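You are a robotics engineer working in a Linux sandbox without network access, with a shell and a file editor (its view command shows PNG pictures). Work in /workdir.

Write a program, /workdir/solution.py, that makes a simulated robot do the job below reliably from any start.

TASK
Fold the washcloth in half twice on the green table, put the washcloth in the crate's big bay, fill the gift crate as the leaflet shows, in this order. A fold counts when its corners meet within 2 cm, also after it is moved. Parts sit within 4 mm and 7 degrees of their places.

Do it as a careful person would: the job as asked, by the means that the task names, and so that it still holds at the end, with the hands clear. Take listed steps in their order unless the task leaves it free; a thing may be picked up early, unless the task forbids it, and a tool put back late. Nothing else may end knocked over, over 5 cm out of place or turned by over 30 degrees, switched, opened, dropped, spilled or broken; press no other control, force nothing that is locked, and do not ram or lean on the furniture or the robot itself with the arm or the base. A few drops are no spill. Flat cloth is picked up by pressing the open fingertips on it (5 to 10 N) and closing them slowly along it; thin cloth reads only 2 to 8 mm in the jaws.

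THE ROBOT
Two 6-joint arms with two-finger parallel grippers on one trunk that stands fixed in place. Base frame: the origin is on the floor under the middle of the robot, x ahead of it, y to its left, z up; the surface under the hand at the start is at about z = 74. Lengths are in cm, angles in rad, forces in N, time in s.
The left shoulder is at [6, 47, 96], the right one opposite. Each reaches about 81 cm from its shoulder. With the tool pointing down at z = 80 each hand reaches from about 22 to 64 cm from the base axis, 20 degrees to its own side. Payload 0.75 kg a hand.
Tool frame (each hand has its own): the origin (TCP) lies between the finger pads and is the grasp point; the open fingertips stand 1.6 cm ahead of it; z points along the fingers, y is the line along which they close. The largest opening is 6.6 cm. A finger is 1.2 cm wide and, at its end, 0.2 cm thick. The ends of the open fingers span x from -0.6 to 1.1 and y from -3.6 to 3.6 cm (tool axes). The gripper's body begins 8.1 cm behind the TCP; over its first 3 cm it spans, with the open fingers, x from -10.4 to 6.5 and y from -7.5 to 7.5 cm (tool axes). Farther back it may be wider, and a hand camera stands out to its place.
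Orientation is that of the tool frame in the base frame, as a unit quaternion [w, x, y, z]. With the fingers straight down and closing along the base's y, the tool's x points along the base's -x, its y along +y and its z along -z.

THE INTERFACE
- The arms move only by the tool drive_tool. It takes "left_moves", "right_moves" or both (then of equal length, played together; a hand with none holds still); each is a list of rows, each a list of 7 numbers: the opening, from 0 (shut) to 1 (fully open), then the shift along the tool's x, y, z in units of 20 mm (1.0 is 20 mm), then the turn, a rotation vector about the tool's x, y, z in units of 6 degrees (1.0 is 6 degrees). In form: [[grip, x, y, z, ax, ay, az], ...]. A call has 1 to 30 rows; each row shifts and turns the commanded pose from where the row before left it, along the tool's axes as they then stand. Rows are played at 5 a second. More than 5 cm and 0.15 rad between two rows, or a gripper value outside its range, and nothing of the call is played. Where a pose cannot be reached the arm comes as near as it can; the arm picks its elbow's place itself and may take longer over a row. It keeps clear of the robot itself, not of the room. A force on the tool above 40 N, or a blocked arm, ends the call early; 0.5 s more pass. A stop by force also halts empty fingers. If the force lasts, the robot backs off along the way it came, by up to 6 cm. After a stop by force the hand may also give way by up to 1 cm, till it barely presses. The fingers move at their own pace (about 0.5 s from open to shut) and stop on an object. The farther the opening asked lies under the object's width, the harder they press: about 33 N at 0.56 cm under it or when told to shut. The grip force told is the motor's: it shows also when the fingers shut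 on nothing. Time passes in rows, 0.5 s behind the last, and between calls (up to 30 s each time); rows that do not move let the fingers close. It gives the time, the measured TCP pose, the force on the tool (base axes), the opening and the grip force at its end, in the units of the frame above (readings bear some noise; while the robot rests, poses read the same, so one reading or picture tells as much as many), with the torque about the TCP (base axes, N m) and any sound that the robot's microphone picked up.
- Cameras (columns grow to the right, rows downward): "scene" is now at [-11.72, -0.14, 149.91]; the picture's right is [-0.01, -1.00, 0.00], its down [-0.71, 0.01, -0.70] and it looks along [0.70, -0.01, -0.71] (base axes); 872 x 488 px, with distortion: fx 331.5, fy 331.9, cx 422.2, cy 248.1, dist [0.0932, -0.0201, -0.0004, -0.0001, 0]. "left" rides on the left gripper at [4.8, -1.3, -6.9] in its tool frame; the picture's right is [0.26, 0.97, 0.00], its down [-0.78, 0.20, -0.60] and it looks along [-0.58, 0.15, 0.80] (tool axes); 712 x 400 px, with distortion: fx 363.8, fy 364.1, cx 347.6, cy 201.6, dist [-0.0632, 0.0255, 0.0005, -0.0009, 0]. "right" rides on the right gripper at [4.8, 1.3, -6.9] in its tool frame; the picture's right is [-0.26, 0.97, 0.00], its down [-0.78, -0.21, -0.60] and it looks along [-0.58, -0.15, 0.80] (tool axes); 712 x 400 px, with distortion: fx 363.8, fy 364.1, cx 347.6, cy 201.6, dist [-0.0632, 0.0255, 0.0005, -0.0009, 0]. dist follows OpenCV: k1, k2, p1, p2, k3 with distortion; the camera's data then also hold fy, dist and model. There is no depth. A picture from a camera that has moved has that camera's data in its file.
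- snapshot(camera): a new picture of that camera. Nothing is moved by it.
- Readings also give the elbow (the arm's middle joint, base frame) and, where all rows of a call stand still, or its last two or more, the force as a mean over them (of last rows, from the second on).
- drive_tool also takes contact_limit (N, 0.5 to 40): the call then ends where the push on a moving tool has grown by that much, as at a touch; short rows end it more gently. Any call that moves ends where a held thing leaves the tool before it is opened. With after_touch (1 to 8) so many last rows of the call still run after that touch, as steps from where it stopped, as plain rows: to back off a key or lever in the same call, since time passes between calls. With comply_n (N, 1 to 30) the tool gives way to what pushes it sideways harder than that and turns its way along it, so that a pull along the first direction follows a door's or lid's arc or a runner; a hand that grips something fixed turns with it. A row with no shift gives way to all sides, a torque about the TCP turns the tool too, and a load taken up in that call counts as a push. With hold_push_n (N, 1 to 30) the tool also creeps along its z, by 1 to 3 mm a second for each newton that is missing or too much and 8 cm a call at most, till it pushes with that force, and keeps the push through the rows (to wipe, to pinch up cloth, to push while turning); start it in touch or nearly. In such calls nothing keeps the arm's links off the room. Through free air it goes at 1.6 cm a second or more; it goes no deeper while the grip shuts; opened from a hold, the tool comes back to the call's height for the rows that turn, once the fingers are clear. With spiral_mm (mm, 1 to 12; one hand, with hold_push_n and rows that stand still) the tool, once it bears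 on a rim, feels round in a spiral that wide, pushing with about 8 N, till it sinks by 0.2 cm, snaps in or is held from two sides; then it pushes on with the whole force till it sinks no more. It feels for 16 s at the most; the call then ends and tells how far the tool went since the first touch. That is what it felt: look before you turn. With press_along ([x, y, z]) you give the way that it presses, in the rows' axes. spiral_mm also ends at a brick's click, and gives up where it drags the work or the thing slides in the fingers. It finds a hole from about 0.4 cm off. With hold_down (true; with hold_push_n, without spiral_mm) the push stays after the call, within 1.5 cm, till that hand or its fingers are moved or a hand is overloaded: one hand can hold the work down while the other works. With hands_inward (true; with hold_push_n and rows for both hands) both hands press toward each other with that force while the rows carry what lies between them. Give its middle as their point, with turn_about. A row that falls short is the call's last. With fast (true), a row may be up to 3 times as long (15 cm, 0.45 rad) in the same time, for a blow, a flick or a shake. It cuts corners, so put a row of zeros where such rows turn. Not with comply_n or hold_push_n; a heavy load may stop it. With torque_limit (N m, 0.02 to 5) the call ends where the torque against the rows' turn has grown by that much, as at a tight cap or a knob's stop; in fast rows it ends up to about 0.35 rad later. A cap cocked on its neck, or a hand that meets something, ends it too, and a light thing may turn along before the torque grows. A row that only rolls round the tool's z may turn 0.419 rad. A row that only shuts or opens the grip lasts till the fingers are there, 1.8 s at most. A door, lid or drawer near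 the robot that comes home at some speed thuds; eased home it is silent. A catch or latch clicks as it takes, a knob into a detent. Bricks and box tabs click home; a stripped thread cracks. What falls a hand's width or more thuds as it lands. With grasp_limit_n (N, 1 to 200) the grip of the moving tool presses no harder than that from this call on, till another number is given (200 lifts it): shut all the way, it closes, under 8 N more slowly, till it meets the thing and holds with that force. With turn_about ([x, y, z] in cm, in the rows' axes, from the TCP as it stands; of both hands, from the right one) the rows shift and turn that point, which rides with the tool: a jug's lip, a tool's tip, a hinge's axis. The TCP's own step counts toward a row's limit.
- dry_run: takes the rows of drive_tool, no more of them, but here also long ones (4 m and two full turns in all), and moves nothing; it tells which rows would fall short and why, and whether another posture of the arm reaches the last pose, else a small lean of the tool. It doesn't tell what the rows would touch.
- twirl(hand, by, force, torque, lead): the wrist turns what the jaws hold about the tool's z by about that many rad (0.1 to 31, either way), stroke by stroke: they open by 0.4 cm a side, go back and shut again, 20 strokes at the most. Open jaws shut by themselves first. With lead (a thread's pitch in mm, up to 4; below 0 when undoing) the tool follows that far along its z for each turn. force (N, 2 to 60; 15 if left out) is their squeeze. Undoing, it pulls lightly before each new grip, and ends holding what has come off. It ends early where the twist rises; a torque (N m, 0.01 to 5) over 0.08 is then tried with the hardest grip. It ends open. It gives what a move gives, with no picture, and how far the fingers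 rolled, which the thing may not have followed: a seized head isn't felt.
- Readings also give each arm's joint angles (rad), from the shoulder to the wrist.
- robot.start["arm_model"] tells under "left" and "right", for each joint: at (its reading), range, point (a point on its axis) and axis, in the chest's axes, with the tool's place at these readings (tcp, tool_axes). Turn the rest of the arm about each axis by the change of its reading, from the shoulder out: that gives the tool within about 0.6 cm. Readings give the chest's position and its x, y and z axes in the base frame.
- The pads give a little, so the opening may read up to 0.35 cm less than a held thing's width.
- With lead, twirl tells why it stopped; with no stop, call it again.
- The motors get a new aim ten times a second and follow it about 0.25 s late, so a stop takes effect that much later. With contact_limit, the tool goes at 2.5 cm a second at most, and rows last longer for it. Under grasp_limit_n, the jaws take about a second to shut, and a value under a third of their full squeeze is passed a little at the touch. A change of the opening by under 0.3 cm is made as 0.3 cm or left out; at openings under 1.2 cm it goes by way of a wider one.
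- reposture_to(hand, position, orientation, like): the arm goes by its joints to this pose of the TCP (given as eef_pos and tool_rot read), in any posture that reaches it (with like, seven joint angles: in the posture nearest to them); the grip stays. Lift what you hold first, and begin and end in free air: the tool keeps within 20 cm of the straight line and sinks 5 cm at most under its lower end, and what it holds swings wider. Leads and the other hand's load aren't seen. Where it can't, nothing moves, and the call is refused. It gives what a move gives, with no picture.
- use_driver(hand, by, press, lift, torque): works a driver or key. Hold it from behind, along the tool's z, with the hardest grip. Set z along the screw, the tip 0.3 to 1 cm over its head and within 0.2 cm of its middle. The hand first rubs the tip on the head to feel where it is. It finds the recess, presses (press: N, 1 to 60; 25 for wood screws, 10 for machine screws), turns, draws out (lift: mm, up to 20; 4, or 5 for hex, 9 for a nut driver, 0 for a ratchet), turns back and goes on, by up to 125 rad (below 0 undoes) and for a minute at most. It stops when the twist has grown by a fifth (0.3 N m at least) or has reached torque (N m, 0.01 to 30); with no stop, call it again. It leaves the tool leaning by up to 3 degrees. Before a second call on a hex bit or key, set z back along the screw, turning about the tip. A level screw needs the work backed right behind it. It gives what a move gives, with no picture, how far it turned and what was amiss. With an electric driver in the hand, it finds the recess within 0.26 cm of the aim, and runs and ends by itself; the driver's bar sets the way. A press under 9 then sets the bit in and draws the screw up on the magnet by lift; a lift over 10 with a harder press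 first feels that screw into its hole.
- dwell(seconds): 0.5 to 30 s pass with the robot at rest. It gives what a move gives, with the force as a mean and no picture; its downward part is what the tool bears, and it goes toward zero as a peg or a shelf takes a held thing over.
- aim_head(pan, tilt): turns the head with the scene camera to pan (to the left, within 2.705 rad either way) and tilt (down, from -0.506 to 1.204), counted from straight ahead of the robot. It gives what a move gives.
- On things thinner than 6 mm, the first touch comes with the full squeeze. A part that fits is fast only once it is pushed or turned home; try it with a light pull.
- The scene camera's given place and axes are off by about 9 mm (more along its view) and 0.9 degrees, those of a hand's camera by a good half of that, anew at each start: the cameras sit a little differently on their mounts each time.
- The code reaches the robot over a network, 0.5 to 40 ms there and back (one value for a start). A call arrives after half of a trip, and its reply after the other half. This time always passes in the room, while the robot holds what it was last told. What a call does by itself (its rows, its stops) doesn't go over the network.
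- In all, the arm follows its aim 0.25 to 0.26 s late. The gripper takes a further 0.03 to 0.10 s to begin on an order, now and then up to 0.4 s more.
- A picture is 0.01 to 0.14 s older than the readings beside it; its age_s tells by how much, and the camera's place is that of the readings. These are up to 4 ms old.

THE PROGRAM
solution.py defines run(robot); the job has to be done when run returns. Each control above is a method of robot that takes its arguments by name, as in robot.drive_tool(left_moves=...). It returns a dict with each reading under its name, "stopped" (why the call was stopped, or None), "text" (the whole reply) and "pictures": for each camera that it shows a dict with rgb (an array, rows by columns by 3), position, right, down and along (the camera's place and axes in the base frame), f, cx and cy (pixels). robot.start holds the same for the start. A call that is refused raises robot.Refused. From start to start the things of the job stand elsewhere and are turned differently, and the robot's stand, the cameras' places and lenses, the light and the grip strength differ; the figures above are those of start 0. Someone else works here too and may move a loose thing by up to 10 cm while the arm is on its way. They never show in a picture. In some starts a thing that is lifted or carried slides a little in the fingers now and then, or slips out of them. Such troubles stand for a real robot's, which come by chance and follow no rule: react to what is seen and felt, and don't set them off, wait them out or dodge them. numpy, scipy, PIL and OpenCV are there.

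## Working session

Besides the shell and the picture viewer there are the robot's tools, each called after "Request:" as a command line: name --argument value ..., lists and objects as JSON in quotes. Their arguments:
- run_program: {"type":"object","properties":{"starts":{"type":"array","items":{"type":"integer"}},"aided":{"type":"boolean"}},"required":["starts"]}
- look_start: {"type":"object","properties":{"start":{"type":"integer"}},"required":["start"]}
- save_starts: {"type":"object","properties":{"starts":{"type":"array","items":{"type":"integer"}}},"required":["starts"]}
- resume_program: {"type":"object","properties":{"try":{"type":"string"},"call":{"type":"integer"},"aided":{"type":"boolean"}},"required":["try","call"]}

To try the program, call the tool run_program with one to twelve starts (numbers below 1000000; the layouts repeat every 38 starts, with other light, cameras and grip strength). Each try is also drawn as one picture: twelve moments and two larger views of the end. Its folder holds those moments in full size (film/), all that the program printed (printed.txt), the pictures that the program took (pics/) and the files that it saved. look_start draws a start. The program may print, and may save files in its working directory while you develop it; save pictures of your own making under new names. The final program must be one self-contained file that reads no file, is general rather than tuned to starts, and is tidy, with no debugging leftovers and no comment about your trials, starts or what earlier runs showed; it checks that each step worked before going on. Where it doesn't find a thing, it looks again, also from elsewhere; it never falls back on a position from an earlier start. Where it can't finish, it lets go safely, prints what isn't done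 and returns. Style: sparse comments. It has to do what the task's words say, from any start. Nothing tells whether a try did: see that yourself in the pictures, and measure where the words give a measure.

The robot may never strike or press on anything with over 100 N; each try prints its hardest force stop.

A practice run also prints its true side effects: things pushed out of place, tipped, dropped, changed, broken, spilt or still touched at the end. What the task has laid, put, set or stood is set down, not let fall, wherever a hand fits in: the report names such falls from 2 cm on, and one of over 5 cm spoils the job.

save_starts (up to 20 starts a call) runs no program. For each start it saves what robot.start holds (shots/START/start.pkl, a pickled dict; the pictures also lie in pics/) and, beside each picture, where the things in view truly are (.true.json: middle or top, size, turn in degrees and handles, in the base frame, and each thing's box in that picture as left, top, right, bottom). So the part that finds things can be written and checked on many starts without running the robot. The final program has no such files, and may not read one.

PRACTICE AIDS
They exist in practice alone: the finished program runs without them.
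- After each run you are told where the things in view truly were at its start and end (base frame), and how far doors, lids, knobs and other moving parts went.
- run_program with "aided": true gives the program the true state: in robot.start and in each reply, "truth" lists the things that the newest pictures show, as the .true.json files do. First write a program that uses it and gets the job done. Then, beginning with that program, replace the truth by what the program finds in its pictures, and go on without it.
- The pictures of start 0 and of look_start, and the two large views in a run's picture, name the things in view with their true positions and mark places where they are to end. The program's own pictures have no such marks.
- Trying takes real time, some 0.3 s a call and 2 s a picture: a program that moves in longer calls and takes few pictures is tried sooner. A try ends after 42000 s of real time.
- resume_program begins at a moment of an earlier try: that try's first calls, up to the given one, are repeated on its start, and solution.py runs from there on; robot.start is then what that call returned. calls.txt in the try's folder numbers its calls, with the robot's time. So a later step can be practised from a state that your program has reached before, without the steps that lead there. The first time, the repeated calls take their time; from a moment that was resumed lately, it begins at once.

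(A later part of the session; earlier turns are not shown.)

```bash
cd /workdir && cat src/f_cloth.py
```

```text
from src.e_setup import *


# The washcloth

SHEET = 29.6
SKEW = 28
DRAPE = ((19, 15.8, 12), (18, 14.8, 15), (9.6, 11.8, 50), (4.3, 6, 55), (0, 1.2, 30))
STRIP = np.array([(x, y, z) for y in np.linspace(-15.4, 15.4, 22) for x in np.linspace(-2, 21, 17)
                  for z in ((0.5,) if x < 14 else (1.2, 5))])


def sharp_corner(P, corner, inward):
    """Where the two edges that leave a corner of an outline meet."""
    lines = []
    for turn in (45, -45):
        d = rz(turn)[:2, :2] @ inward
        n = vec(-d[1], d[0])
        along, off, fit = (P - corner) @ d, (P - corner) @ n, vec(0, 0)
        for within in (1.5, 0.6, 0.25):
            m = (along > 1) & (along < 6) & (np.abs(off - np.polyval(fit, along)) < np.minimum(within, 0.8 * along))
            if m.sum() < 15 or np.ptp(along[m]) < 1.5:
                return corner
            fit = np.polyfit(along[m], off[m], 1)
        lines.append((n - fit[0] * d, fit[1]))
    return corner + np.linalg.solve([line[0] for line in lines], [line[1] for line in lines])


def squared(P):
    """The frame of the smallest rectangle round an outline, its x most nearly ahead, and the outline in it."""
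    middle, _, _, yaw = rectangle(P)
    T = pose((*middle, TABLE), rexp(Z * ((yaw + np.pi / 4) % (np.pi / 2) - np.pi / 4)))
    return T, apply(inv(T), P)


def ends(Q, row, within=1.2):
    """The right and the left end of an outline along one of its rows; NaN where it does not show."""
    y = Q[np.abs(Q[:, 0] - row) < within, 1]
    sides = y < y.min(initial=99) + 0.8, y > y.max(initial=-99) - 0.8
    return [np.median(y[m]) if m.sum() > 3 else np.nan for m in sides]


def far_edge(Q, y):
    return Q[np.abs(Q[:, 1] - y) < 1, 0].max()


def edge_pose(T, row, y, height, roll, lean):
    """Fingertips at a place of the frame T, closing along its y; a roll swings them that way."""
    return T @ tip_pose(vec(row, y, height), rx(roll) @ facing(0, lean))


def edge_pinch(T, row, edge, lean, opening, bunch, heights, rolls):
    """Poses for a pinch in which one finger pins the cloth while the other pushes its edge up against it."""
    return [edge_pose(T, row, edge - 0.55 + (opening + k * (opening - bunch)) / 2, np.interp(k, (0, 1), heights),
                      np.interp(k, (0, 1), rolls), lean) for k in np.linspace(0, 1, 11)]


def crease_pinch(T, row, edge, lean):
    """The roll keeps the outer finger on the table, where it scoops up the lowest layer too."""
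    return edge_pinch(T, row, edge, lean, 6.5, 1.6, (0.6, 0.4), (12, 28))


def fold_way(T, row, right, middle, lean):
    """Poses that carry the strip's right end from above its middle most of the way over to the left end."""
    stop = 2 * middle - right - 7.2
    return [edge_pose(T, row + 0.2, y, height, roll, lean) for y, height, roll in
            ((middle - 6, 9, 10), (middle - 1, 8.5, 18), (stop - 2, 6.8, 26), (stop, 4.6, 30))]


def followed(before, after):
    """How the left end of an outline has moved."""
    after = after[after[:, 1] > after[:, 1].max() - 9]
    M, tree = pose(Y * (after[:, 1].max() - before[:, 1].max())), cKDTree(before)
    for _ in range(40):
        gap, nearest = tree.query(apply(inv(M), after))
        near = gap <= np.percentile(gap, 90)
        P, Q = before[nearest[near]], after[near]
        C = (P - P.mean(0)).T @ (Q - Q.mean(0))
        R = rexp(Z * np.arctan2(C[0, 1] - C[1, 0], C[0, 0] + C[1, 1]))
        M = pose(Q.mean(0) - R @ P.mean(0), R)
    return M


def off_middle(Q, tips):
    """How far the line midway between an outline's near and far edge lies beyond each fingertip."""
    rows = [(y, Q[np.abs(Q[:, 1] - y) < 0.5, 0]) for y in np.arange(-11.0, 12)]
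    middles = [(y, (np.median(x[x < -4]) + np.median(x[x > 4])) / 2) for y, x in rows
               if (x < -4).any() and (x > 4).any()]
    if len(middles) < 6:
        return np.zeros(len(tips))
    slope, offset = theilslopes(*np.array(middles).T[::-1], method="joint")[:2]
    return offset + slope * tips[:, 1] - tips[:, 0]


def drape_way(arm, T, half, lean):
    """Poses that lay the hanging cloth down toward the robot; a flat descent keeps its edges from tucking in."""
    return [T @ tip_pose(vec(x, arm.side * half, height), ry(-tilt) @ facing(-90 * arm.side, lean))
            for x, height, tilt in DRAPE]


class Cramped(Trouble):
    pass


class Folding(Setup):
    def outline(self, height, bare=False):
        """The cloth's outline in the scene camera's picture; with bare, only where the table shows beside it."""
        view = self.world.look()
        mask = cv2.morphologyEx(view.mask("cloth").astype(np.uint8), cv2.MORPH_OPEN, np.ones((3, 3)))
        if mask.sum() < 300:
            return np.zeros((0, 3))
        warm = view.img[..., 0] + view.img[..., 1] - 2 * view.img[..., 2]
        level = (np.median(warm[mask > 0]) + np.median(warm[view.mask("table")])) / 2
        warm = np.where(cv2.dilate(mask, np.ones((5, 5))) > 0, warm, 0)
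        solid = cv2.morphologyEx(mask, cv2.MORPH_CLOSE, np.ones((7, 7))) > 0
        warm = np.where(solid, np.maximum(warm, level + 20), warm)
        uv = (blobs(cv2.resize(warm.astype(np.float32), None, fx=3, fy=3) > level, 0)[0] - 1) / 3
        if bare:
            uv = uv[view.sample(uv, cv2.blur(view.mask("table").astype(np.float32), (7, 7))) > 0.2]
        return on_plane(view, self.world.camera(view), uv, TABLE + height)

    def pinch(self, poses, outline, opening, bunch, push, least):
        """Presses the open fingertips on the cloth, closes them along it and lifts. Tells whether all hands hold."""
        body = self.body
        above = {arm: shifted(T[0], 3.2 * Z) for arm, T in poses.items()}
        for arm in poses:
            arm.opening = opening
        self.travel(above)
        body.settle(above, 0.2)
        now = self.outline(outline[0, 2] - TABLE, bare=True)
        if len(now) < 50 or np.median(cKDTree(outline).query(now)[0]) > 0.5:
            return False
        stopped = self.sweep({arm: T[:1] for arm, T in poses.items()}, 0.8)
        stopped = stopped or body.play({arm: [arm.aim] * 4 for arm in poses}, hold_push_n=push)
        stopped = stopped or body.play({arm: [arm.joints(U) for U in T[1:] + T[-1:]] for arm, T in poses.items()},
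                                       {arm: [*np.linspace(opening, bunch, 11)[1:], 0] for arm in poses},
                                       hold_push_n=push)
        body.note("pinch", stopped, [(untwist(inv(T[-1]) @ arm.tool())[:3], arm.width) for arm, T in poses.items()])
        if stopped or min(arm.width for arm in poses) < least:
            body.play({arm: [arm.aim] * 2 for arm in poses}, {arm: [opening] for arm in poses})
        stopped = self.sweep({arm: [shifted(T[-1], 3.5 * Z)] for arm, T in poses.items()}, 1.2) or stopped
        for arm in poses:
            body.anchor(arm)
        body.note("lifted", stopped, [arm.width for arm in poses])
        return not stopped and all(least <= arm.width < bunch + 1 for arm in poses)

    def make_room(self):
        """Draws the crate 2 cm away from the cloth, by the wall between its bays."""
        arm, crate = self.right, self.world.place("crate")
        way = [edge_pose(crate, 0, y, height, 0, 5)
               for y, height in ((0, 8), (0, 3.5), (-4.9, 3.5), (-1, 3.5), (-1, 8))]
        arm.opening = 1.0
        self.travel({arm: way[0]})
        self.sweep({arm: way[1:]}, 0.8)
        self.world.loosen("crate", 0.7)

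    def strip_places(self, least):
        """Frames in which the cloth can be laid down as a strip and folded again, the roomiest first."""
        world, places = self.world, []
        crate = world.place("crate")
        finger = np.array([(x, -18.7, 0) for x in (6, 10.5)])
        for yaw, x, y in product(range(-20, 21, 5), np.arange(27.5, 44, 1.5), crate[1, 3] + np.arange(33, 41, 0.4)):
            T = pose((x, y, TABLE), rz(yaw))
            P = apply(T, STRIP)
            if P[:, 0].min() > world.front + 1 and (least < 0 or (abs(yaw) <= 10 and x < 37)):
                room = min(1.2, world.clearance(P, floor=False) + 0.3, apply(inv(crate) @ T, finger)[:, 1].min() - 17.0)
                places.append((room - 0.025 * abs(yaw) - 0.06 * x - 0.02 * y, room, T))
        for _, room, T in sorted(places, key=lambda place: -place[0]):
            if room > least and self.second_plan(T, 6.8, -15.4, 0) is not None:
                yield T

    def second_plan(self, T, row, right, middle):
        """The pinch for the second fold, its lean, and the frame to which the strip is drawn to be within reach."""
        arm = self.right
        for least, lean in ((least, lean) for least in (0.2, -0.2) for lean in (5, 15, 25)):
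            pinch = edge_pinch(T, row, right, lean, 5.4, 0.9, (0.3, 0.4), (4, 8))
            for pull in np.arange(0, 13, 1.5) if self.fits(arm, pinch[:1], 5.4, least=least) else ():
                U = T @ pose(-pull * Y)
                way = fold_way(U, row, right, middle, lean)
                if self.fits(arm, [*way, shifted(way[-1], 6.8 * T[:3, 1] - 2 * Z)], 1) and self.fits(
                        arm, crease_pinch(U, row, middle + 2, max(lean, 12))[::10], 6.5):
                    return pinch, lean, U
        return None

    def drape_plan(self, T, corners, room):
        """For both hands: poses that pinch the cloth on its middle line, and those that lay it down."""
        pinches = {}
        for arm, (near, far) in ((self.left, corners[[0, 3]]), (self.right, corners[[1, 2]])):
            pinches[arm] = []
            for least, inset, lean in product((0.5, 0.1), (3.6, 4.1, 5.45), (9, 13, 5, 17, 21, 25, 29)):
                height = 0.25 + 0.45 * np.sin(np.radians(lean - 5))
                p = vec(*(near + far) / 2 - arm.side * vec(0.25, inset) + (0.1, 0), height)
                pinch = [T @ tip_pose(p, facing(-90 * arm.side - SKEW * max(0, 1 - k / 9), lean)) @ pose(-0.45 * X)
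                         for k in range(11)]
                if self.fits(arm, [pinch[0], pinch[-1]], 5, least=least) and arm.reaches(shifted(pinch[-1], 10 * Z)):
                    pinches[arm].append((pinch, SHEET / 2 - inset - 0.5, lean))
        for strip in self.strip_places(room) if all(pinches.values()) else ():
            plan = {}
            for arm in self.arms:
                for pinch, half, lean in pinches[arm][:14]:
                    way = drape_way(arm, strip, half, lean)
                    if self.fits(arm, way, 1):
                        plan[arm] = pinch, [shifted(pinch[-1], 10 * Z), *way]
                        break
            if len(plan) == 2:
                return plan
        raise Cramped("there is no room to fold the washcloth")

    def fold_first(self, outline, room, picky):
        """Lifts the cloth by its middle line, so that the halves hang together, and lays it down.
        The fingers start askew: that shifts the halves by what the outer one loses in the second fold."""
        T, Q = squared(outline)
        Q = Q[:, :2]
        corners = np.array([sharp_corner(Q, Q[np.argmax(Q @ d)], -unit(vec(*d)))
                            for d in ((-1, 1), (-1, -1), (1, -1), (1, 1))])
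        plan = self.drape_plan(T, corners, room)
        pinches = {arm: plan[arm][0] for arm in plan}
        if self.pinch(pinches, outline, 5.0, 0, 9, 0.15):
            self.drape(T, plan, picky)
        else:
            self.spread(pinches)

    def drape(self, T, plan, picky):
        pinches = {arm: plan[arm][0] for arm in plan}
        if not self.held_evenly(T, pinches) and picky:
            return self.spread(pinches)
        if not self.sweep({arm: plan[arm][1][:2] for arm in plan}, 2.0):
            self.sweep({arm: plan[arm][1][2:] for arm in plan})
        self.body.play({arm: [arm.aim] * 3 + arm.line(shifted(arm.target(), 4 * Z), step=1.5) for arm in plan},
                       {arm: [1, 1.8] for arm in plan})

    def held_evenly(self, T, pinches):
        """Tells whether both halves are equally long. The hands lean out of the way, so that the far edge shows."""
        keys = {}
        for arm, pinch in pinches.items():
            poses = [shifted(pinch[-1] @ pose(1.6 * Z, ry(-lean)) @ pose(-1.6 * Z), 3.7 * Z) for lean in (22, 15, 8, 0)]
            keys[arm] = [next((U for U in poses if self.fits(arm, [U], 1)), poses[-1])]
        self.sweep(keys)
        tips = apply(inv(T), [apply(arm.tool(), 1.6 * Z) for arm in pinches])
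        off = off_middle(apply(inv(T), self.outline(0.3, bare=True)), tips)
        self.body.note("off middle", off, tips)
        return np.abs(off - 0.18).max() < 0.55

    def spread(self, pinches):
        """Undoes a pinch: the fingers open while they press, which pushes the cloth flat again."""
        shut = {arm: pinch[-1:] for arm, pinch in pinches.items()}
        if any(arm.opening == 0 for arm in pinches) and not self.sweep(shut, 0.8):
            self.body.play({arm: [arm.aim] * 13 for arm in pinches},
                           {arm: [0, *np.linspace(0.6, OPEN, 11)] for arm in pinches}, hold_push_n=4)
        self.sweep({arm: [shifted(T[0], 5 * Z)] for arm, T in shut.items()}, 1.2)
        for arm in pinches:
            self.body.anchor(arm)

    def fold_second(self, outline):
        """Carries the strip's right end over until the crease lies on the strip's middle."""
        arm = self.right
        T, Q = squared(outline)
        row = Q[:, 0].max() - 6.7
        right, middle = ends(Q, row)[0], np.mean(ends(Q, row + 4))
        plan = self.second_plan(T, row, right, middle)
        if plan is None:
            raise Cramped("there is no room for the second fold")
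        pinch, lean, drawn = plan
        if self.pinch({arm: pinch}, outline, 5.4, 0.9, 7, 0.53) and not self.sweep(
                {arm: fold_way(drawn, row, right, middle, lean)[:1]}):
            T = T @ followed(Q, apply(inv(T), self.outline(outline[0, 2] - TABLE, bare=True)))
            across = np.clip(far_edge(Q, Q[:, 1].max() - 2) - far_edge(Q, right + 3.4), -1.5, 1.5)
            self.body.note("drawn", untwist(inv(drawn) @ T), row, right, middle, across)
            if not self.sweep({arm: fold_way(T, row + across, right, middle, lean)[1:]}):
                self.lay_over(T, row, middle)
        self.release(arm, 5.0, 1)

    def lay_over(self, T, row, middle):
        """A high pull rolls the crease on; a low one rolls it only to a known place, and then drags the cloth.
        From that place a last, measured high pull brings the ends together."""
        arm = self.right

        def pull(y, z=0):
            for roll in (0, 4, 8):
                U = shifted(arm.target() @ pose(1.6 * Z, rx(-roll)) @ pose(-1.6 * Z), T[:3, :3] @ (0, y + roll / 20, z))
                if self.fits(arm, [U @ pose(2.2 * Y)], 1, least=0):
                    self.body.note("pull", y, z, roll)
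                    return not self.sweep({arm: [U]}, 0.6)
            return False

        def measure():
            Q = apply(inv(T), self.outline(1.2, bare=True))
            return ends(Q[Q[:, 1] < middle + 4], row - 1, 4)[0] - middle, ends(Q, row - 3, 2.5)[1]

        def taken_up():
            """How far over the fingertips are; above the height of a high pull, rising counts too."""
            return (apply(inv(T) @ arm.tool(), 1.6 * Z) - 4.6 * Z) @ (0, 1, 0.33)

        crease, first = measure()
        self.body.note("crease high", crease, first)
        for _ in range(5):
            room = np.fmin(1.0, first - 6.5 - taken_up())
            if not crease < -0.5 or room < 0.2 or not pull(min(-crease, room)):
                break
            crease = measure()[0]
            self.body.note("crease high", crease)
        pull(0.4, -2)
        if crease < 0.1:
            for _ in range(5):
                moved, left = pull(0.8), measure()[1]
                if not (moved and left - first < 0.2):
                    break
            goal = np.fmin(taken_up() + 1.05, left - 5.1)
            self.body.note("tip low", apply(inv(T) @ arm.tool(), 1.6 * Z), left, goal - taken_up())
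            pull(-0.1, 2)
            for _ in range(4):
                self.body.note("tip high", apply(inv(T) @ arm.tool(), 1.6 * Z), goal - taken_up())
                if goal - taken_up() < 0.08 or not pull(min(0.3, goal - taken_up())):
                    break
            self.body.note("tip top", apply(inv(T) @ arm.tool(), 1.6 * Z), goal - taken_up())
            pull(0.5, -2)

    def release(self, arm, opening, side):
        """Opens while the finger that lies on the cloth stays where it is, and draws back."""
        T, widths = arm.target(), np.linspace(min(arm.width, opening), opening, 5)
        path = [arm.joints(T @ pose(Y * side * (width - widths[0]) / 2)) for width in widths[1:]]
        path += arm.line(arm.tool(path[-1]) @ pose(-7 * Z), start=path[-1])
        self.body.play({arm: path}, {arm: widths[1:]})

    def rumpled(self, T):
        """Tells whether shadows on the folded cloth show a hem or corner that has stayed turned over."""
        view = self.world.look()
        P = table_spots(-4, 5.6, -5, 4.6, 0.25) * (1, 1, 0) + 2.2 * Z
        light = view.sample(view.project(apply(inv(self.world.camera(view)) @ T, P)),
                            cv2.GaussianBlur(view.img.mean(-1), (0, 0), 1))
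        self.body.note("rumpled", light.min() / np.median(light))
        return light.min() < 0.85 * np.median(light)

    def brush(self, T):
        """Turns it back with fingertips that pass just over the cloth."""
        keys = (0.5, -5, 8), (0.5, -5, 3), (0, 0, 2.6), (-1.5, 4, 2.5), (-2.5, 9, 2.5), (-2.5, 9, 7)
        for lean, arm in product((0, 10, 20, 30), self.arms):
            way = [T @ tip_pose(vec(*p), facing(-90 * arm.side, lean)) for p in keys]
            if self.fits(arm, way, 5):
                arm.opening = 5
                self.travel({arm: way[0]})
                self.sweep({arm: way[1:]}, 1.0)
                return

    def stow(self, outline):
        """Takes the folded cloth by its last crease and draws it over the crate's rim into the big bay,
        just so far that its loose edges slide down the walls, which square them."""
        arm, world = self.right, self.world
        T, Q = squared(outline)

        def way(x=1.3, end=6.0):
            return [edge_pose(world.place("crate"), x, y, height, roll, 5) for y, height, roll in
                    ((22, 7.3, 10), (14.1, 7.3, 5), (11, 5.6, 5), (8.5, 4.3, 5), (end, 1.9, 8), (6.0, 1.9, 8))]

        for lean in (5, 12, 19, 26):
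            pinch = crease_pinch(T, 0, ends(Q, 0)[0], lean)
            if self.fits(arm, [pinch[0], pinch[-1], shifted(pinch[-1], 3.5 * Z)], 6.5) and self.fits(arm, way(), 1.5):
                break
        else:
            raise Trouble("the folded washcloth is out of reach")
        if self.pinch({arm: pinch}, outline, 6.5, 1.6, 7, 0.7) and not self.sweep({arm: way()[:1]}):
            world.track(world.look(), "crate")
            Q = apply(inv(world.place("crate")), self.outline(1.3))
            corner = max(Q[Q[:, 1] > 26], key=lambda p: p[0] + p[1], default=(8.6, 28.5, 0))
            x = np.clip(11.0 - corner[0], 1.2, 3.0)
            if not self.sweep({arm: way(x)[1:3]}):
                trailing = ends(apply(inv(world.place("crate")), self.outline(5.2)), 7, 3)[1]
                self.body.note("trailing", corner, trailing)
                self.sweep({arm: way(x, np.clip(24.6 - np.nan_to_num(trailing), 3.0, 6.0))[3:]}, 1.0)
        self.release(arm, 6.4, -1)
        arm.opening = OPEN

    def pack_cloth(self):
        """Does to the cloth whatever its shape shows to be next."""
        folds = nudges = brushings = 0
        for attempt in range(14):
            self.survey()
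            for pan in PANS:
                self.gaze(pan)
                outline = self.outline((0.3, 0.8, 1.3)[folds])
                if len(outline):
                    break
            else:
                raise Trouble("the washcloth was not found")
            T, Q = squared(outline)
            size = np.ptp(Q[:, :2], axis=0)
            self.body.note("cloth", T[:2, 3], size)
            if folds == 2 and (np.abs(apply(inv(self.world.place("crate")), T[:3, 3])[:2] - (0, 6.7)) < 4).all():
                return
            halved = size < 0.65 * SHEET
            folds = int(halved.sum())
            if (size < np.where(halved, 0.42, 0.85) * SHEET).any() or (halved[1] and not halved[0]):
                raise Trouble("the washcloth lies crumpled")
            try:
                if folds == 2 and brushings < 2 and self.rumpled(T):
                    brushings += 1
                    self.brush(T)
                elif folds:
                    (self.fold_second, self.stow)[folds - 1](outline)
                else:
                    self.fold_first(outline, -0.5 if nudges else 0.5, picky=attempt < 3 + nudges)
            except Cramped:
                if nudges == 2:
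                    raise
                nudges += 1
                self.make_room()
        raise Trouble("the washcloth could not be picked up")
```

```bash
cd /workdir && cat src/d_world.py src/e_setup.py
```

```text
from src.c_robot import *


# Where things are

def boxes_at(T, boxes):
    """Boxes that were moved and turned by quarters."""
    corners = [apply(T, np.reshape(box[:6], (3, 2)).T.astype(float)) for box in boxes]
    return [(*np.c_[P.min(0), P.max(0)].ravel(), box[6]) for P, box in zip(corners, boxes)]


CRATE = [(-10.2, 10.2, -17.1, 17.1, 0, 0.6, "wood"), (-9.6, 9.6, -3.7, -3.1, 0.6, 5.2, "wood"),
         (-10.2, -9.6, -17.1, 17.1, 0, 5.2, "wood"), (9.6, 10.2, -17.1, 17.1, 0, 5.2, "wood"),
         (-9.6, 9.6, -17.1, -16.5, 0, 5.2, "wood"), (-9.6, 9.6, 16.5, 17.1, 0, 5.2, "wood")]
RACK = [(-10.4, 10.4, -5.6, 5.6, 0, 1.4, "rack")]
PLATES = {
    "long": [(-9.5, 9.5, -0.15, 0.15, 0, 2.1, "purple")]
    + [(a, b, -0.15, 0.15, 2.1, 4.2, "purple") for a, b in ((-9.5, -3.45), (-3.05, 3.05), (3.45, 9.5))],
    "short": [(-6.3, 6.3, -0.15, 0.15, 2.2, 4.2, "purple")]
    + [(a, b, -0.15, 0.15, 0, 2.2, "purple") for a, b in ((-6.3, -0.18), (0.18, 6.3))],
    "card": [(-2.5, 2.5, -0.1, 0.1, 0, 5.6, "card")]}
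SLOTS = (("long", pose((0, 4.5, 0.4))), ("short", pose((-3.2, 0, 0.4))), ("short", pose((-3.2, -4.5, 0.4))),
         ("card", pose((7.25, -2.2, 0.4))))


def rack_shape(slots):
    return Shape(RACK + [box for kind, T in slots for box in boxes_at(T, PLATES[kind])])


JARS = {paint: Shape(tubes=[(2.5, 0, 7.2, paint), (1.26, 7.2, 9.72, paint)], step=0.3)
        for paint in ("orange", "blue")}
JARS |= {paint: Shape(tubes=[(2.6, 0, top, paint)], step=0.3)
         for paint, top in (("pink", 7.4), ("green", 7.4), ("white", 6.4), ("black", 6.4))}
LEAFLET = Shape([(0, 1, -21, 21, 0, 28.2, "card")], step=5)
PLAY = np.radians((0.06, 0.1, 0.1, 0.3, 0.3, 0.3))
PARTS = {"scene": slice(0, 6), "crate": slice(6, 9), "rack": slice(9, 12), "left": slice(12, 30),
         "right": slice(30, 48), "held": slice(48, 54)}


def on_plane(view, camera, uv, z):
    d = view.rays(uv) @ camera[:3, :3].T
    return camera[:3, 3] + d * ((z - camera[2, 3]) / np.minimum(d[..., 2:], -0.05))


def blobs(mask, least=30):
    """Outlines of a mask's patches, the largest first."""
    found = cv2.findContours(mask.astype(np.uint8), cv2.RETR_EXTERNAL, cv2.CHAIN_APPROX_NONE)[0]
    found = sorted(found, key=cv2.contourArea, reverse=True)
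    return [c[:, 0].astype(float) for c in found if cv2.contourArea(c) > least]


def rectangle(P):
    """Middle, length, width and the long side's angle of the smallest rectangle round points."""
    middle, (a, b), angle = cv2.minAreaRect(P[:, :2].astype(np.float32))
    return vec(*middle), max(a, b), min(a, b), np.radians(angle + 90 * (b > a))


def locate_jar(view, camera, paint, spots):
    """The spot on which a jar's colour best fills its outline without spilling over, and the score."""
    tubes = JARS[paint].tubes
    spots = spots[view.shows(camera, spots + Z * (tubes[-1][2] - 0.3), paint) > 0.5]
    if not len(spots):
        return None, 0.0
    ahead = unit((spots - camera[:3, 3]) * (1, 1, 0))
    frames = np.stack([ahead, np.cross(Z, ahead), np.broadcast_to(Z, ahead.shape)], 1)
    turn = np.linspace(0, 2 * np.pi, 8, endpoint=False)
    inside = [(0.75 * r * np.cos(a), 0.75 * r * np.sin(a), z) for r, _, top, _ in tubes for a in turn
              for z in (top - 0.1, top - 1.2)]
    r, _, top, _ = tubes[-1]
    outside = [((r + 0.9) * np.cos(a), (r + 0.9) * np.sin(a), top + 0.2) for a in np.linspace(-1, 1, 5)]
    outside += [(0, s * (tubes[0][0] + 0.8), tubes[0][2] - d) for s in (-1, 1) for d in (0, 1, 2)]
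    foot = [(0, s * 1.6, z) for s in (-1, 0, 1) for z in (0.8, 2, 3.2)]
    def share(P, *paints):
        return view.shows(camera, spots[:, None] + np.array(P) @ frames, *paints).mean(1)

    score = share(inside, paint) - share(outside, paint) - 0.5 * share(foot, "table") + 0.2 * share(outside, "table")
    return spots[score.argmax()], score.max()


def table_spots(x0, x1, y0, y1, step):
    return np.stack(np.meshgrid(np.arange(x0, x1, step), np.arange(y0, y1, step), [TABLE]), -1).reshape(-1, 3)


class World:
    """A Kalman filter over the crate, the rack, a held thing and the errors of the scene camera and both arms."""

    def __init__(self, body):
        self.body = body
        arm = np.r_[0.4, 0.4, 0.4, np.radians((0.45, 0.45, 0.45, 0.8, 1, 1, 1.5, 1.5, 2.5)), PLAY]
        self.x = np.zeros(54)
        self.cov = np.diag(np.r_[0.6, 0.6, 1.0, [0.01] * 3, np.zeros(6), arm, arm, np.zeros(6)] ** 2)
        for arm in body.arms:
            arm.error = self.x[PARTS[arm.name]]
        self.shapes = {"crate": Shape(CRATE), "rack": rack_shape(SLOTS)}
        self.found, self.jars, self.packed, self.leaflet = set(), {}, {}, None
        self.front = self.right_end = self.left_end = self.holder = self.grip = None
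        self.tones = {}

    def look(self, arm=None):
        name = arm.name if arm else "scene"
        view = View(self.body.robot.snapshot(camera=name)["pictures"][name])
        view.arm = arm
        for other in self.body.arms:
            if other is arm:
                arm.mask_fingers(view)
            else:
                other.mask_arm(view, self.camera(view))
        tone, share = view.table_tone()
        if share > self.tones.get(name, (0, -1))[1]:
            self.tones[name] = tone, share
        view.sort_colours(self.tones[name][0])
        return view

    def hold(self, arm, shape, grip, doubt):
        """From now on a shape rides with a hand, at about the pose grip in its frame; with no hand it stands there."""
        self.drop()
        self.holder, self.grip, self.shapes["held"] = arm, grip, shape
        self.reset("held", 0, doubt)
        if arm:
            arm.load = apply(grip, shape.hull[::1 + len(shape.hull) // 120])

    def drop(self):
        if self.holder:
            self.holder.load = np.zeros((0, 3))
        self.holder = self.grip = None

    def in_hand(self, x=None):
        return self.grip @ twist((self.x if x is None else x)[PARTS["held"]])

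    def solids(self, *without):
        """Everything known to stand on the table, as shapes and their poses."""
        things = {name: (self.shapes[name], self.place(name)) for name in self.found}
        things |= {paint: (JARS[paint], pose(p)) for paint, p in self.jars.items()}
        things |= {paint: (JARS[paint], self.place("crate") @ pose(p)) for paint, p in self.packed.items()}
        if self.leaflet is not None:
            things["leaflet"] = LEAFLET, self.leaflet
        return [thing for name, thing in things.items() if name not in without]

    def clearance(self, P, radius=0.0, without=(), floor=True):
        """How near points come to things; up to 3 cm is told."""
        radius = np.broadcast_to(radius, len(P))
        least = min(3.0, (P[:, 2] - radius).min() - TABLE) if floor else 3.0
        for shape, T in self.solids(*without):
            Q = apply(inv(T), P)
            near = np.linalg.norm(Q - shape.middle, axis=1) - radius < shape.radius + least
            if near.any():
                least = min(least, (shape.distance(Q[near]) - radius[near]).min())
        return least

    def place(self, name, x=None):
        x = self.x if x is None else x
        if name == "held":
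            return (self.holder.tool(error=x[PARTS[self.holder.name]]) if self.holder else pose()) @ self.in_hand(x)
        x, y, yaw = x[PARTS[name]]
        return pose((x, y, TABLE), rexp(Z * yaw))

    def camera(self, view, x=None):
        x = self.x if x is None else x
        if view.arm:
            return view.arm.tool(error=x[PARTS[view.arm.name]]) @ view.arm.mount
        return view.told @ twist(x[PARTS["scene"]])

    def reset(self, name, value, doubt):
        part = PARTS[name]
        self.x[part] = value
        self.cov[part], self.cov[:, part] = 0, 0
        self.cov[part, part] = np.diag(vec(*doubt) ** 2)

    def age(self):
        """The play in a joint is forgotten as the joint moves."""
        for arm in self.body.arms:
            i = np.arange(len(self.x))[PARTS[arm.name]][12:]
            keep = np.exp(-arm.travel / 0.12 - arm.travel.max() / 1.0)
            self.x[i] *= keep
            self.cov[i] *= keep[:, None]
            self.cov[:, i] *= keep
            self.cov[i, i] += (1 - keep ** 2) * PLAY ** 2
            arm.travel = np.zeros(6)

    def relation(self, view, name):
        """A thing's pose in the camera as a function of the state, its slopes, and the doubt about it."""
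        def seen(x):
            return inv(self.camera(view, x)) @ self.place(name, x)

        H = slopes(lambda d: seen(self.x + d), len(self.x))
        J = slopes(lambda d: twist(d) @ seen(self.x), 6)
        noise = J @ np.diag(vec(0.03, 0.03, 0.06, 0.001, 0.001, 0.001) ** 2) @ J.T
        for _, _, top, _ in self.shapes[name].tubes[:1]:
            tilts = 0.03 * np.array([(0, top, 0, 1, 0, 0), (-top, 0, 0, 0, 1, 0)])
            noise += tilts.T @ tilts
        return seen, H, H @ self.cov @ H.T + noise

    def around(self, name):
        """All that may hide a thing or show behind it."""
        held = [(self.shapes["held"], self.place("held"))] if self.grip is not None and name != "held" else []
        return self.solids(name) + held

    def match(self, view, name):
        """A thing's pose in a picture, the information on it, the share of its edges found, and the surprise."""
        self.age()
        seen, _, cov = self.relation(view, name)
        reach = 14 if name == "held" and view.arm else 8
        M, info, share = match_shape(view, self.shapes[name], self.place(name), seen(self.x), cov,
                                     self.around(name), reach)
        miss = untwist(inv(seen(self.x)) @ M)
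        return M, info, share, miss @ np.linalg.solve(cov, miss)

    def loosen(self, name, times):
        """Allows for a thing having been pushed, or having slid in the fingers."""
        if name != "held":
            spread = np.diag((1.5, 1.5, 0.08))
        elif self.holder:
            spread = slopes(lambda d: twist(d) @ self.in_hand(), 6) * (0.6, 0.02, 0.6, 0.004, 0.1, 0.004)
        else:
            spread = np.diag((1.0, 1.0, 0, 0, 0, 0))
        self.cov[PARTS[name], PARTS[name]] += times ** 2 * spread @ spread.T

    def observe(self, view, name, least=0.55):
        """Takes in what a picture shows of the crate, the rack or the held thing. Tells whether it was found."""
        M, info, share, surprise = self.match(view, name)
        limit = 12 if view.arm or name == "held" else 4
        stages = ((0.3, 0.75), (1, 0.65))
        if name == "held":
            stages = ((1, 0.75), (3, least))[:2 if self.holder else bool(self.shapes[name].tubes)]
        for times, enough in stages:
            if share >= enough and surprise <= limit:
                break
            cov = self.cov.copy()
            self.loosen(name, times)
            wide = self.match(view, name)
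            self.body.note("wide", times, share, surprise, wide[2:])
            if wide[2] > max(0.68 if name == "held" else least, share + (0.15 if surprise <= limit else -0.03)):
                M, info, share, surprise = wide
            else:
                self.cov = cov
        self.body.note("observe", name, view.arm and view.arm.name, share, surprise, untwist(inv(self.relation(view, name)[0](self.x)) @ M))
        if share < least:
            return False
        start = self.x.copy()
        for _ in range(3):
            seen, H, cov = self.relation(view, name)
            gain = self.cov @ H.T @ np.linalg.inv(cov)
            self.x[:] = start + gain @ (untwist(inv(seen(self.x)) @ M) + H @ (self.x - start))
        self.cov -= gain @ (cov - np.linalg.inv(info + np.linalg.inv(cov))) @ gain.T
        self.cov = (self.cov + self.cov.T) / 2
        return True

    def find(self, view, name):
        """Finds the crate or the rack anywhere in a picture."""
        paints, height, size, turn = {"crate": (("wood",), 3.0, (35, 24), np.pi / 2),
                                      "rack": (("wood", "purple"), 1.5, (22, 14), 0)}[name]
        mask = cv2.morphologyEx(view.mask(*paints).astype(np.uint8), cv2.MORPH_CLOSE, np.ones((3, 3)))
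        mask = cv2.morphologyEx(mask, cv2.MORPH_OPEN, np.ones((5, 5)))
        before, tries = (self.x.copy(), self.cov.copy()), []
        for outline in blobs(mask, 300)[:4]:
            middle, length, width, yaw = rectangle(on_plane(view, self.camera(view), outline, TABLE + height))
            for half in (0, np.pi) if np.abs(vec(length, width) / size - 1).max() < 0.35 else ():
                value = (*middle, (yaw + turn + half + np.pi) % (2 * np.pi) - np.pi)
                self.reset(name, value, (1.5, 1.5, 0.08))
                tries.append((self.match(view, name)[2], value))
        if tries:
            self.reset(name, max(tries)[1], (1.5, 1.5, 0.08))
            if self.observe(view, name):
                self.found.add(name)
                return True
        self.x[:], self.cov = before
        return False

    def track(self, view, name):
        """Looks for the crate or the rack where it stood, and then anywhere."""
        return name in self.found and self.observe(view, name, 0.7) or self.find(view, name)

    def find_table(self, view):
        """The green table's near edge and its ends."""
        spots = table_spots(15, 100, -95, 75, 0.5).reshape(340, 170, 3)
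        green = view.shows(self.camera(view), spots, "table", "cloth") > 0.5
        self.front = spots[0, np.argmax(green[130:230].mean(0) > 0.5), 0]
        self.right_end = spots[np.argmax(green[:, 30:].mean(1) > 0.4), 0, 1]
        self.left_end = spots[-1 - np.argmax(green[::-1, 30:].mean(1) > 0.4), 0, 1]

    def find_leaflet(self, view):
        """The leaflet is a tent whose white front rises from the table."""
        camera, best = self.camera(view), 0.6
        across = np.linspace(-20, 20, 9)
        probes = (([(0.25, y, 0.7) for y in across], "white", 0.2), ([(-0.9, y, 0) for y in across], "table", 0.25),
                  ([(0.36 * z, y, z) for y in across for z in (4, 10, 20)], "white", 0.35),
                  ([(0.36 * z, y, z) for y in (-21.8, 21.8) for z in (2, 5)], "table", 0.2))
        spots = table_spots(45, 95, -35, 40, 0.7)
        spots = spots[view.shows(camera, spots + 2 * Z + 0.7 * X, "table") < 0.5]
        for yaw in range(-30, 31, 2) if len(spots) else ():
            score = sum(weight * view.shows(camera, spots[:, None] + np.array(P) @ rz(yaw).T, paint).mean(1)
                        for P, paint, weight in probes)
            if score.max() > best:
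                best, self.leaflet = score.max(), pose(spots[score.argmax()], rz(yaw) @ ry(20))

    def find_jar(self, view, paint):
        """Looks for a jar where it stood and then all over the green table, and takes note of where it stands."""
        camera, known = self.camera(view), self.jars.get(paint)
        areas = [table_spots(self.front, 100, self.right_end, 30, 0.5)]
        if known is not None:
            areas.insert(0, table_spots(known[0] - 2, known[0] + 2, known[1] - 2, known[1] + 2, 0.4))
        for spots in areas:
            for shape, T in self.solids(*JARS):
                spots = spots[shape.distance(apply(inv(T), spots + 0.3 * Z)) > 1.5]
            if self.leaflet is not None:
                Q = apply(inv(self.leaflet), spots)
                spots = spots[(Q[:, 0] < 0) | (np.abs(Q[:, 1]) > 22)]
            spot, score = locate_jar(view, camera, paint, spots)
            self.body.note("jar", paint, spot, score)
            if score > 0.45:
                T, cov = pose(spot), np.diag(vec(0.5, 0.5, 0.1, 1e-3, 1e-3, 1e-3) ** 2)
                M, _, share = match_shape(view, JARS[paint], T, inv(camera) @ T, cov, self.solids(paint))
                self.body.note("fit", (camera @ M)[:3, 3], share)
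                if share > 0.72:
                    self.jars[paint] = vec(*(camera @ M)[:2, 3], TABLE)
                    return True
        return False
from src.d_world import *


# Getting ready

PLATFORM = Shape([(-30, 18.3, -60, 60, 0, 83.1, "black")], step=50)
PARK = {name: pose((32, 50 * side, 99), DOWN) for name, side in SIDE.items()}
PANS = (-0.1, 0.3, -0.5)


def facing(yaw, lean=0.0):
    """Fingers down, camera looking toward yaw; a lean swings the fingertips that way."""
    return rz(yaw) @ ry(-lean) @ DOWN


def tip_pose(p, R):
    return pose(p - 1.6 * R[:, 2], R)


def bearing(arm, p):
    d = vec(*p[:2]) - shoulder(arm.name)[:2]
    return np.degrees(np.arctan2(d[1], d[0]))


def vantage(arm, target, R, distance, spot=(0, -0.3)):
    """The tool's pose from which the hand's camera shows a target at a spot of its picture."""
    return pose(target - distance * R @ arm.mount[:3, :3] @ unit(vec(*spot, 1)) - R @ arm.mount[:3, 3], R)


def apart(one, other):
    """The distance between two arms' hulls."""
    (P, r), (Q, s) = one, other
    thin = cKDTree(P[r == 0]).query(Q)[0] - s
    thick = np.linalg.norm(P[r > 0][:, None] - Q, axis=2) - r[r > 0][:, None] - s
    return min(thin.min(), thick.min())


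class Setup:
    def __init__(self, robot):
        self.body = Body(robot)
        self.world = World(self.body)
        self.left, self.right = self.arms = self.body.arms
        self.pan = None

    def room(self, arm, q, width=None, without=(), floor=True):
        P, radius = arm.hull(q, width)
        return min(self.world.clearance(P, radius, without, floor), (PLATFORM.distance(P) - radius).min())

    def fits(self, arm, poses, width=None, without=(), least=0.3):
        """Tells whether an arm reaches all the poses and touches nothing there but the table."""
        return all(arm.reaches(T, 0.02) for T in poses) and all(
            self.room(arm, arm.joints(T), width, without, False) > least for T in poses)

    def raised(self, arm, T, height):
        """Joint angles for a pose higher up, and nearer or more upright where it has to be."""
        back = unit((shoulder(arm.name) - T[:3, 3]) * (1, 1, 0))
        up = shifted(T, Z * max(0, height - T[2, 3]))
        upright = pose(up[:3, 3], rexp(np.cross(T[:3, 2], -Z)) @ T[:3, :3])
        poses = (shifted(blend(up, upright, t), back * d) for d in range(0, 20, 2) for t in (0, 0.3, 0.6, 1))
        return arm.joints(next((U for U in poses if arm.reaches(U)), T))

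    def route(self, arm, goal):
        """The lowest of a few ways to a goal that keeps clear of things."""
        here, end = arm.target(), arm.joints(goal)
        ends = [(T[:3, 3], self.room(arm, q)) for T, q in ((here, arm.aim), (goal, end))]
        ways = []
        for height in (0, 84, 89, 94, 100, 107):
            stops = [arm.aim] + [self.raised(arm, T, height) for T in (here, goal) if T[2, 3] < height - 1] + [end]
            spare = min(self.room(arm, q) - min(
                [2.0] + [room - 0.2 + 0.15 * np.linalg.norm(arm.tool(q)[:3, 3] - p) for p, room in ends])
                for a, b in zip(stops, stops[1:]) for q in arm.swing(b, a, step=2.0))
            ways.append((spare, [q for a, b in zip(stops, stops[1:]) for q in arm.swing(b, a, step=4.0, turn=0.135)]))
            if spare >= 0:
                break
        spare, path = max(ways, key=lambda way: way[0])
        if spare < -1.0:
            raise Trouble(f"the {arm.name} arm has no free way")
        return path

    def travel(self, goals, last=None):
        """Takes hands to their goals; one of them may be held back to arrive last."""
        for _ in range(3):
            for arm in goals:
                if arm.adrift():
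                    self.body.anchor(arm)
            paths = {arm: arm.eased(self.route(arm, goal)) for arm, goal in goals.items()}
            if last:
                wait = max(len(path) for arm, path in paths.items() if arm is not last) + 4 - len(paths[last])
                paths[last] = [last.aim] * wait + paths[last]
            stopped = self.body.play(paths)
            if not stopped:
                return
            if "left the tool" in stopped:
                raise Slip("something has slipped out of the fingers")
            self.body.play({arm: arm.swing(arm.aim + (0, -0.07, -0.03, 0, 0.1, 0), step=0.9) for arm in goals})
        raise Trouble(f"an arm was stopped on its way ({stopped})")

    def sweep(self, keys, step=1.5, **options):
        """Moves hands in step with each other along straight lines through their poses."""
        paths = {arm: [] for arm in keys}
        for legs in zip(*(zip([arm.target(), *poses], poses) for arm, poses in keys.items())):
            moves = np.array([untwist(inv(A) @ B) for A, B in legs])
            n = int(max(np.linalg.norm(moves[:, :3], axis=1).max() / step,
                        np.linalg.norm(moves[:, 3:], axis=1).max() / 0.12)) + 1
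            for arm, (A, B) in zip(keys, legs):
                paths[arm] += [arm.joints(blend(A, B, (i + 1) / n)) for i in range(n)]
        return self.body.play(paths, **options)

    def park(self, *arms):
        goals = {arm: PARK[arm.name] for arm in arms or self.arms
                 if arm.lost or not np.allclose(arm.target(), PARK[arm.name], atol=0.3)}
        if goals:
            self.travel(goals)

    def gaze(self, pan):
        if pan != self.pan:
            self.pan = pan
            self.body.call("aim_head", pan=pan, tilt=0.85)

    def overlook(self, arm, target, yaw, distance=30):
        """A pose from which a hand's camera shows a target, or None."""
        poses = (vantage(arm, target, facing(yaw, lean), distance) for lean in range(0, 60, 5))
        return next((T for T in poses if arm.reaches(T)), None)

    def other_views(self):
        """Pictures from ever more places, for something that did not show."""
        for arm, x, y in ((self.right, 66, -45), (self.right, 64, -18), (self.right, 40, -33), (self.left, 45, 33),
                          (self.left, 58, 8)):
            T = self.overlook(arm, vec(x, y, TABLE + 3), bearing(arm, (x, y)), 36)
            if T is not None:
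                self.park(*(other for other in self.arms if other is not arm))
                self.travel({arm: T})
                yield self.world.look(arm)
        self.park()
        for pan in (*PANS[1:], PANS[0]):
            self.gaze(pan)
            yield self.world.look()

    def survey(self):
        """With both hands parked, sees where everything stands now. Gives the jars that do not show."""
        world = self.world
        self.park()
        self.gaze(PANS[0])
        view = world.look()
        lost = [name for name in ("crate", "rack") if not world.track(view, name) and name not in world.found]
        if world.front is None:
            world.find_table(view)
        if world.leaflet is None:
            world.find_leaflet(view)
        missing = [paint for paint in JARS if paint not in world.packed and not world.find_jar(view, paint)]
        for name in lost:
            if not any(world.find(view, name) for view in self.other_views()):
                raise Trouble(f"the {name} was not found")
        return missing

    def inspect(self, views):
        """Lets hands look at the crate or the rack: views gives each a name, a target and a heading."""
        goals = {arm: self.overlook(arm, target, yaw) for arm, (_, target, yaw) in views.items()}
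        goals = {arm: T for arm, T in goals.items() if T is not None}
        if goals:
            self.travel(goals)
        for arm in goals:
            self.world.observe(self.world.look(arm), views[arm][0])

    def prepare(self):
        """Finds the things, and learns from several views how far the cameras and arms are off."""
        world = self.world
        self.park()
        for arm in self.arms:
            for yaw in (25, -25, None):
                if arm.fit_mount(world.look(arm)):
                    break
                if yaw is None:
                    raise Trouble(f"the {arm.name} camera does not show the fingers")
                self.travel({arm: pose((40, 35 * arm.side, 96), facing(yaw, -15))})
        self.survey()
        crate, rack = (apply(world.place(name), 3 * Z) for name in ("crate", "rack"))
        for yaw in (0, 80, -80):
            self.inspect({self.left: ("rack", rack, -yaw), self.right: ("crate", crate, yaw)})
        self.park(self.right)
        self.inspect({self.left: ("crate", crate + 10 * Y, -70)})
        world.leaflet = None
```

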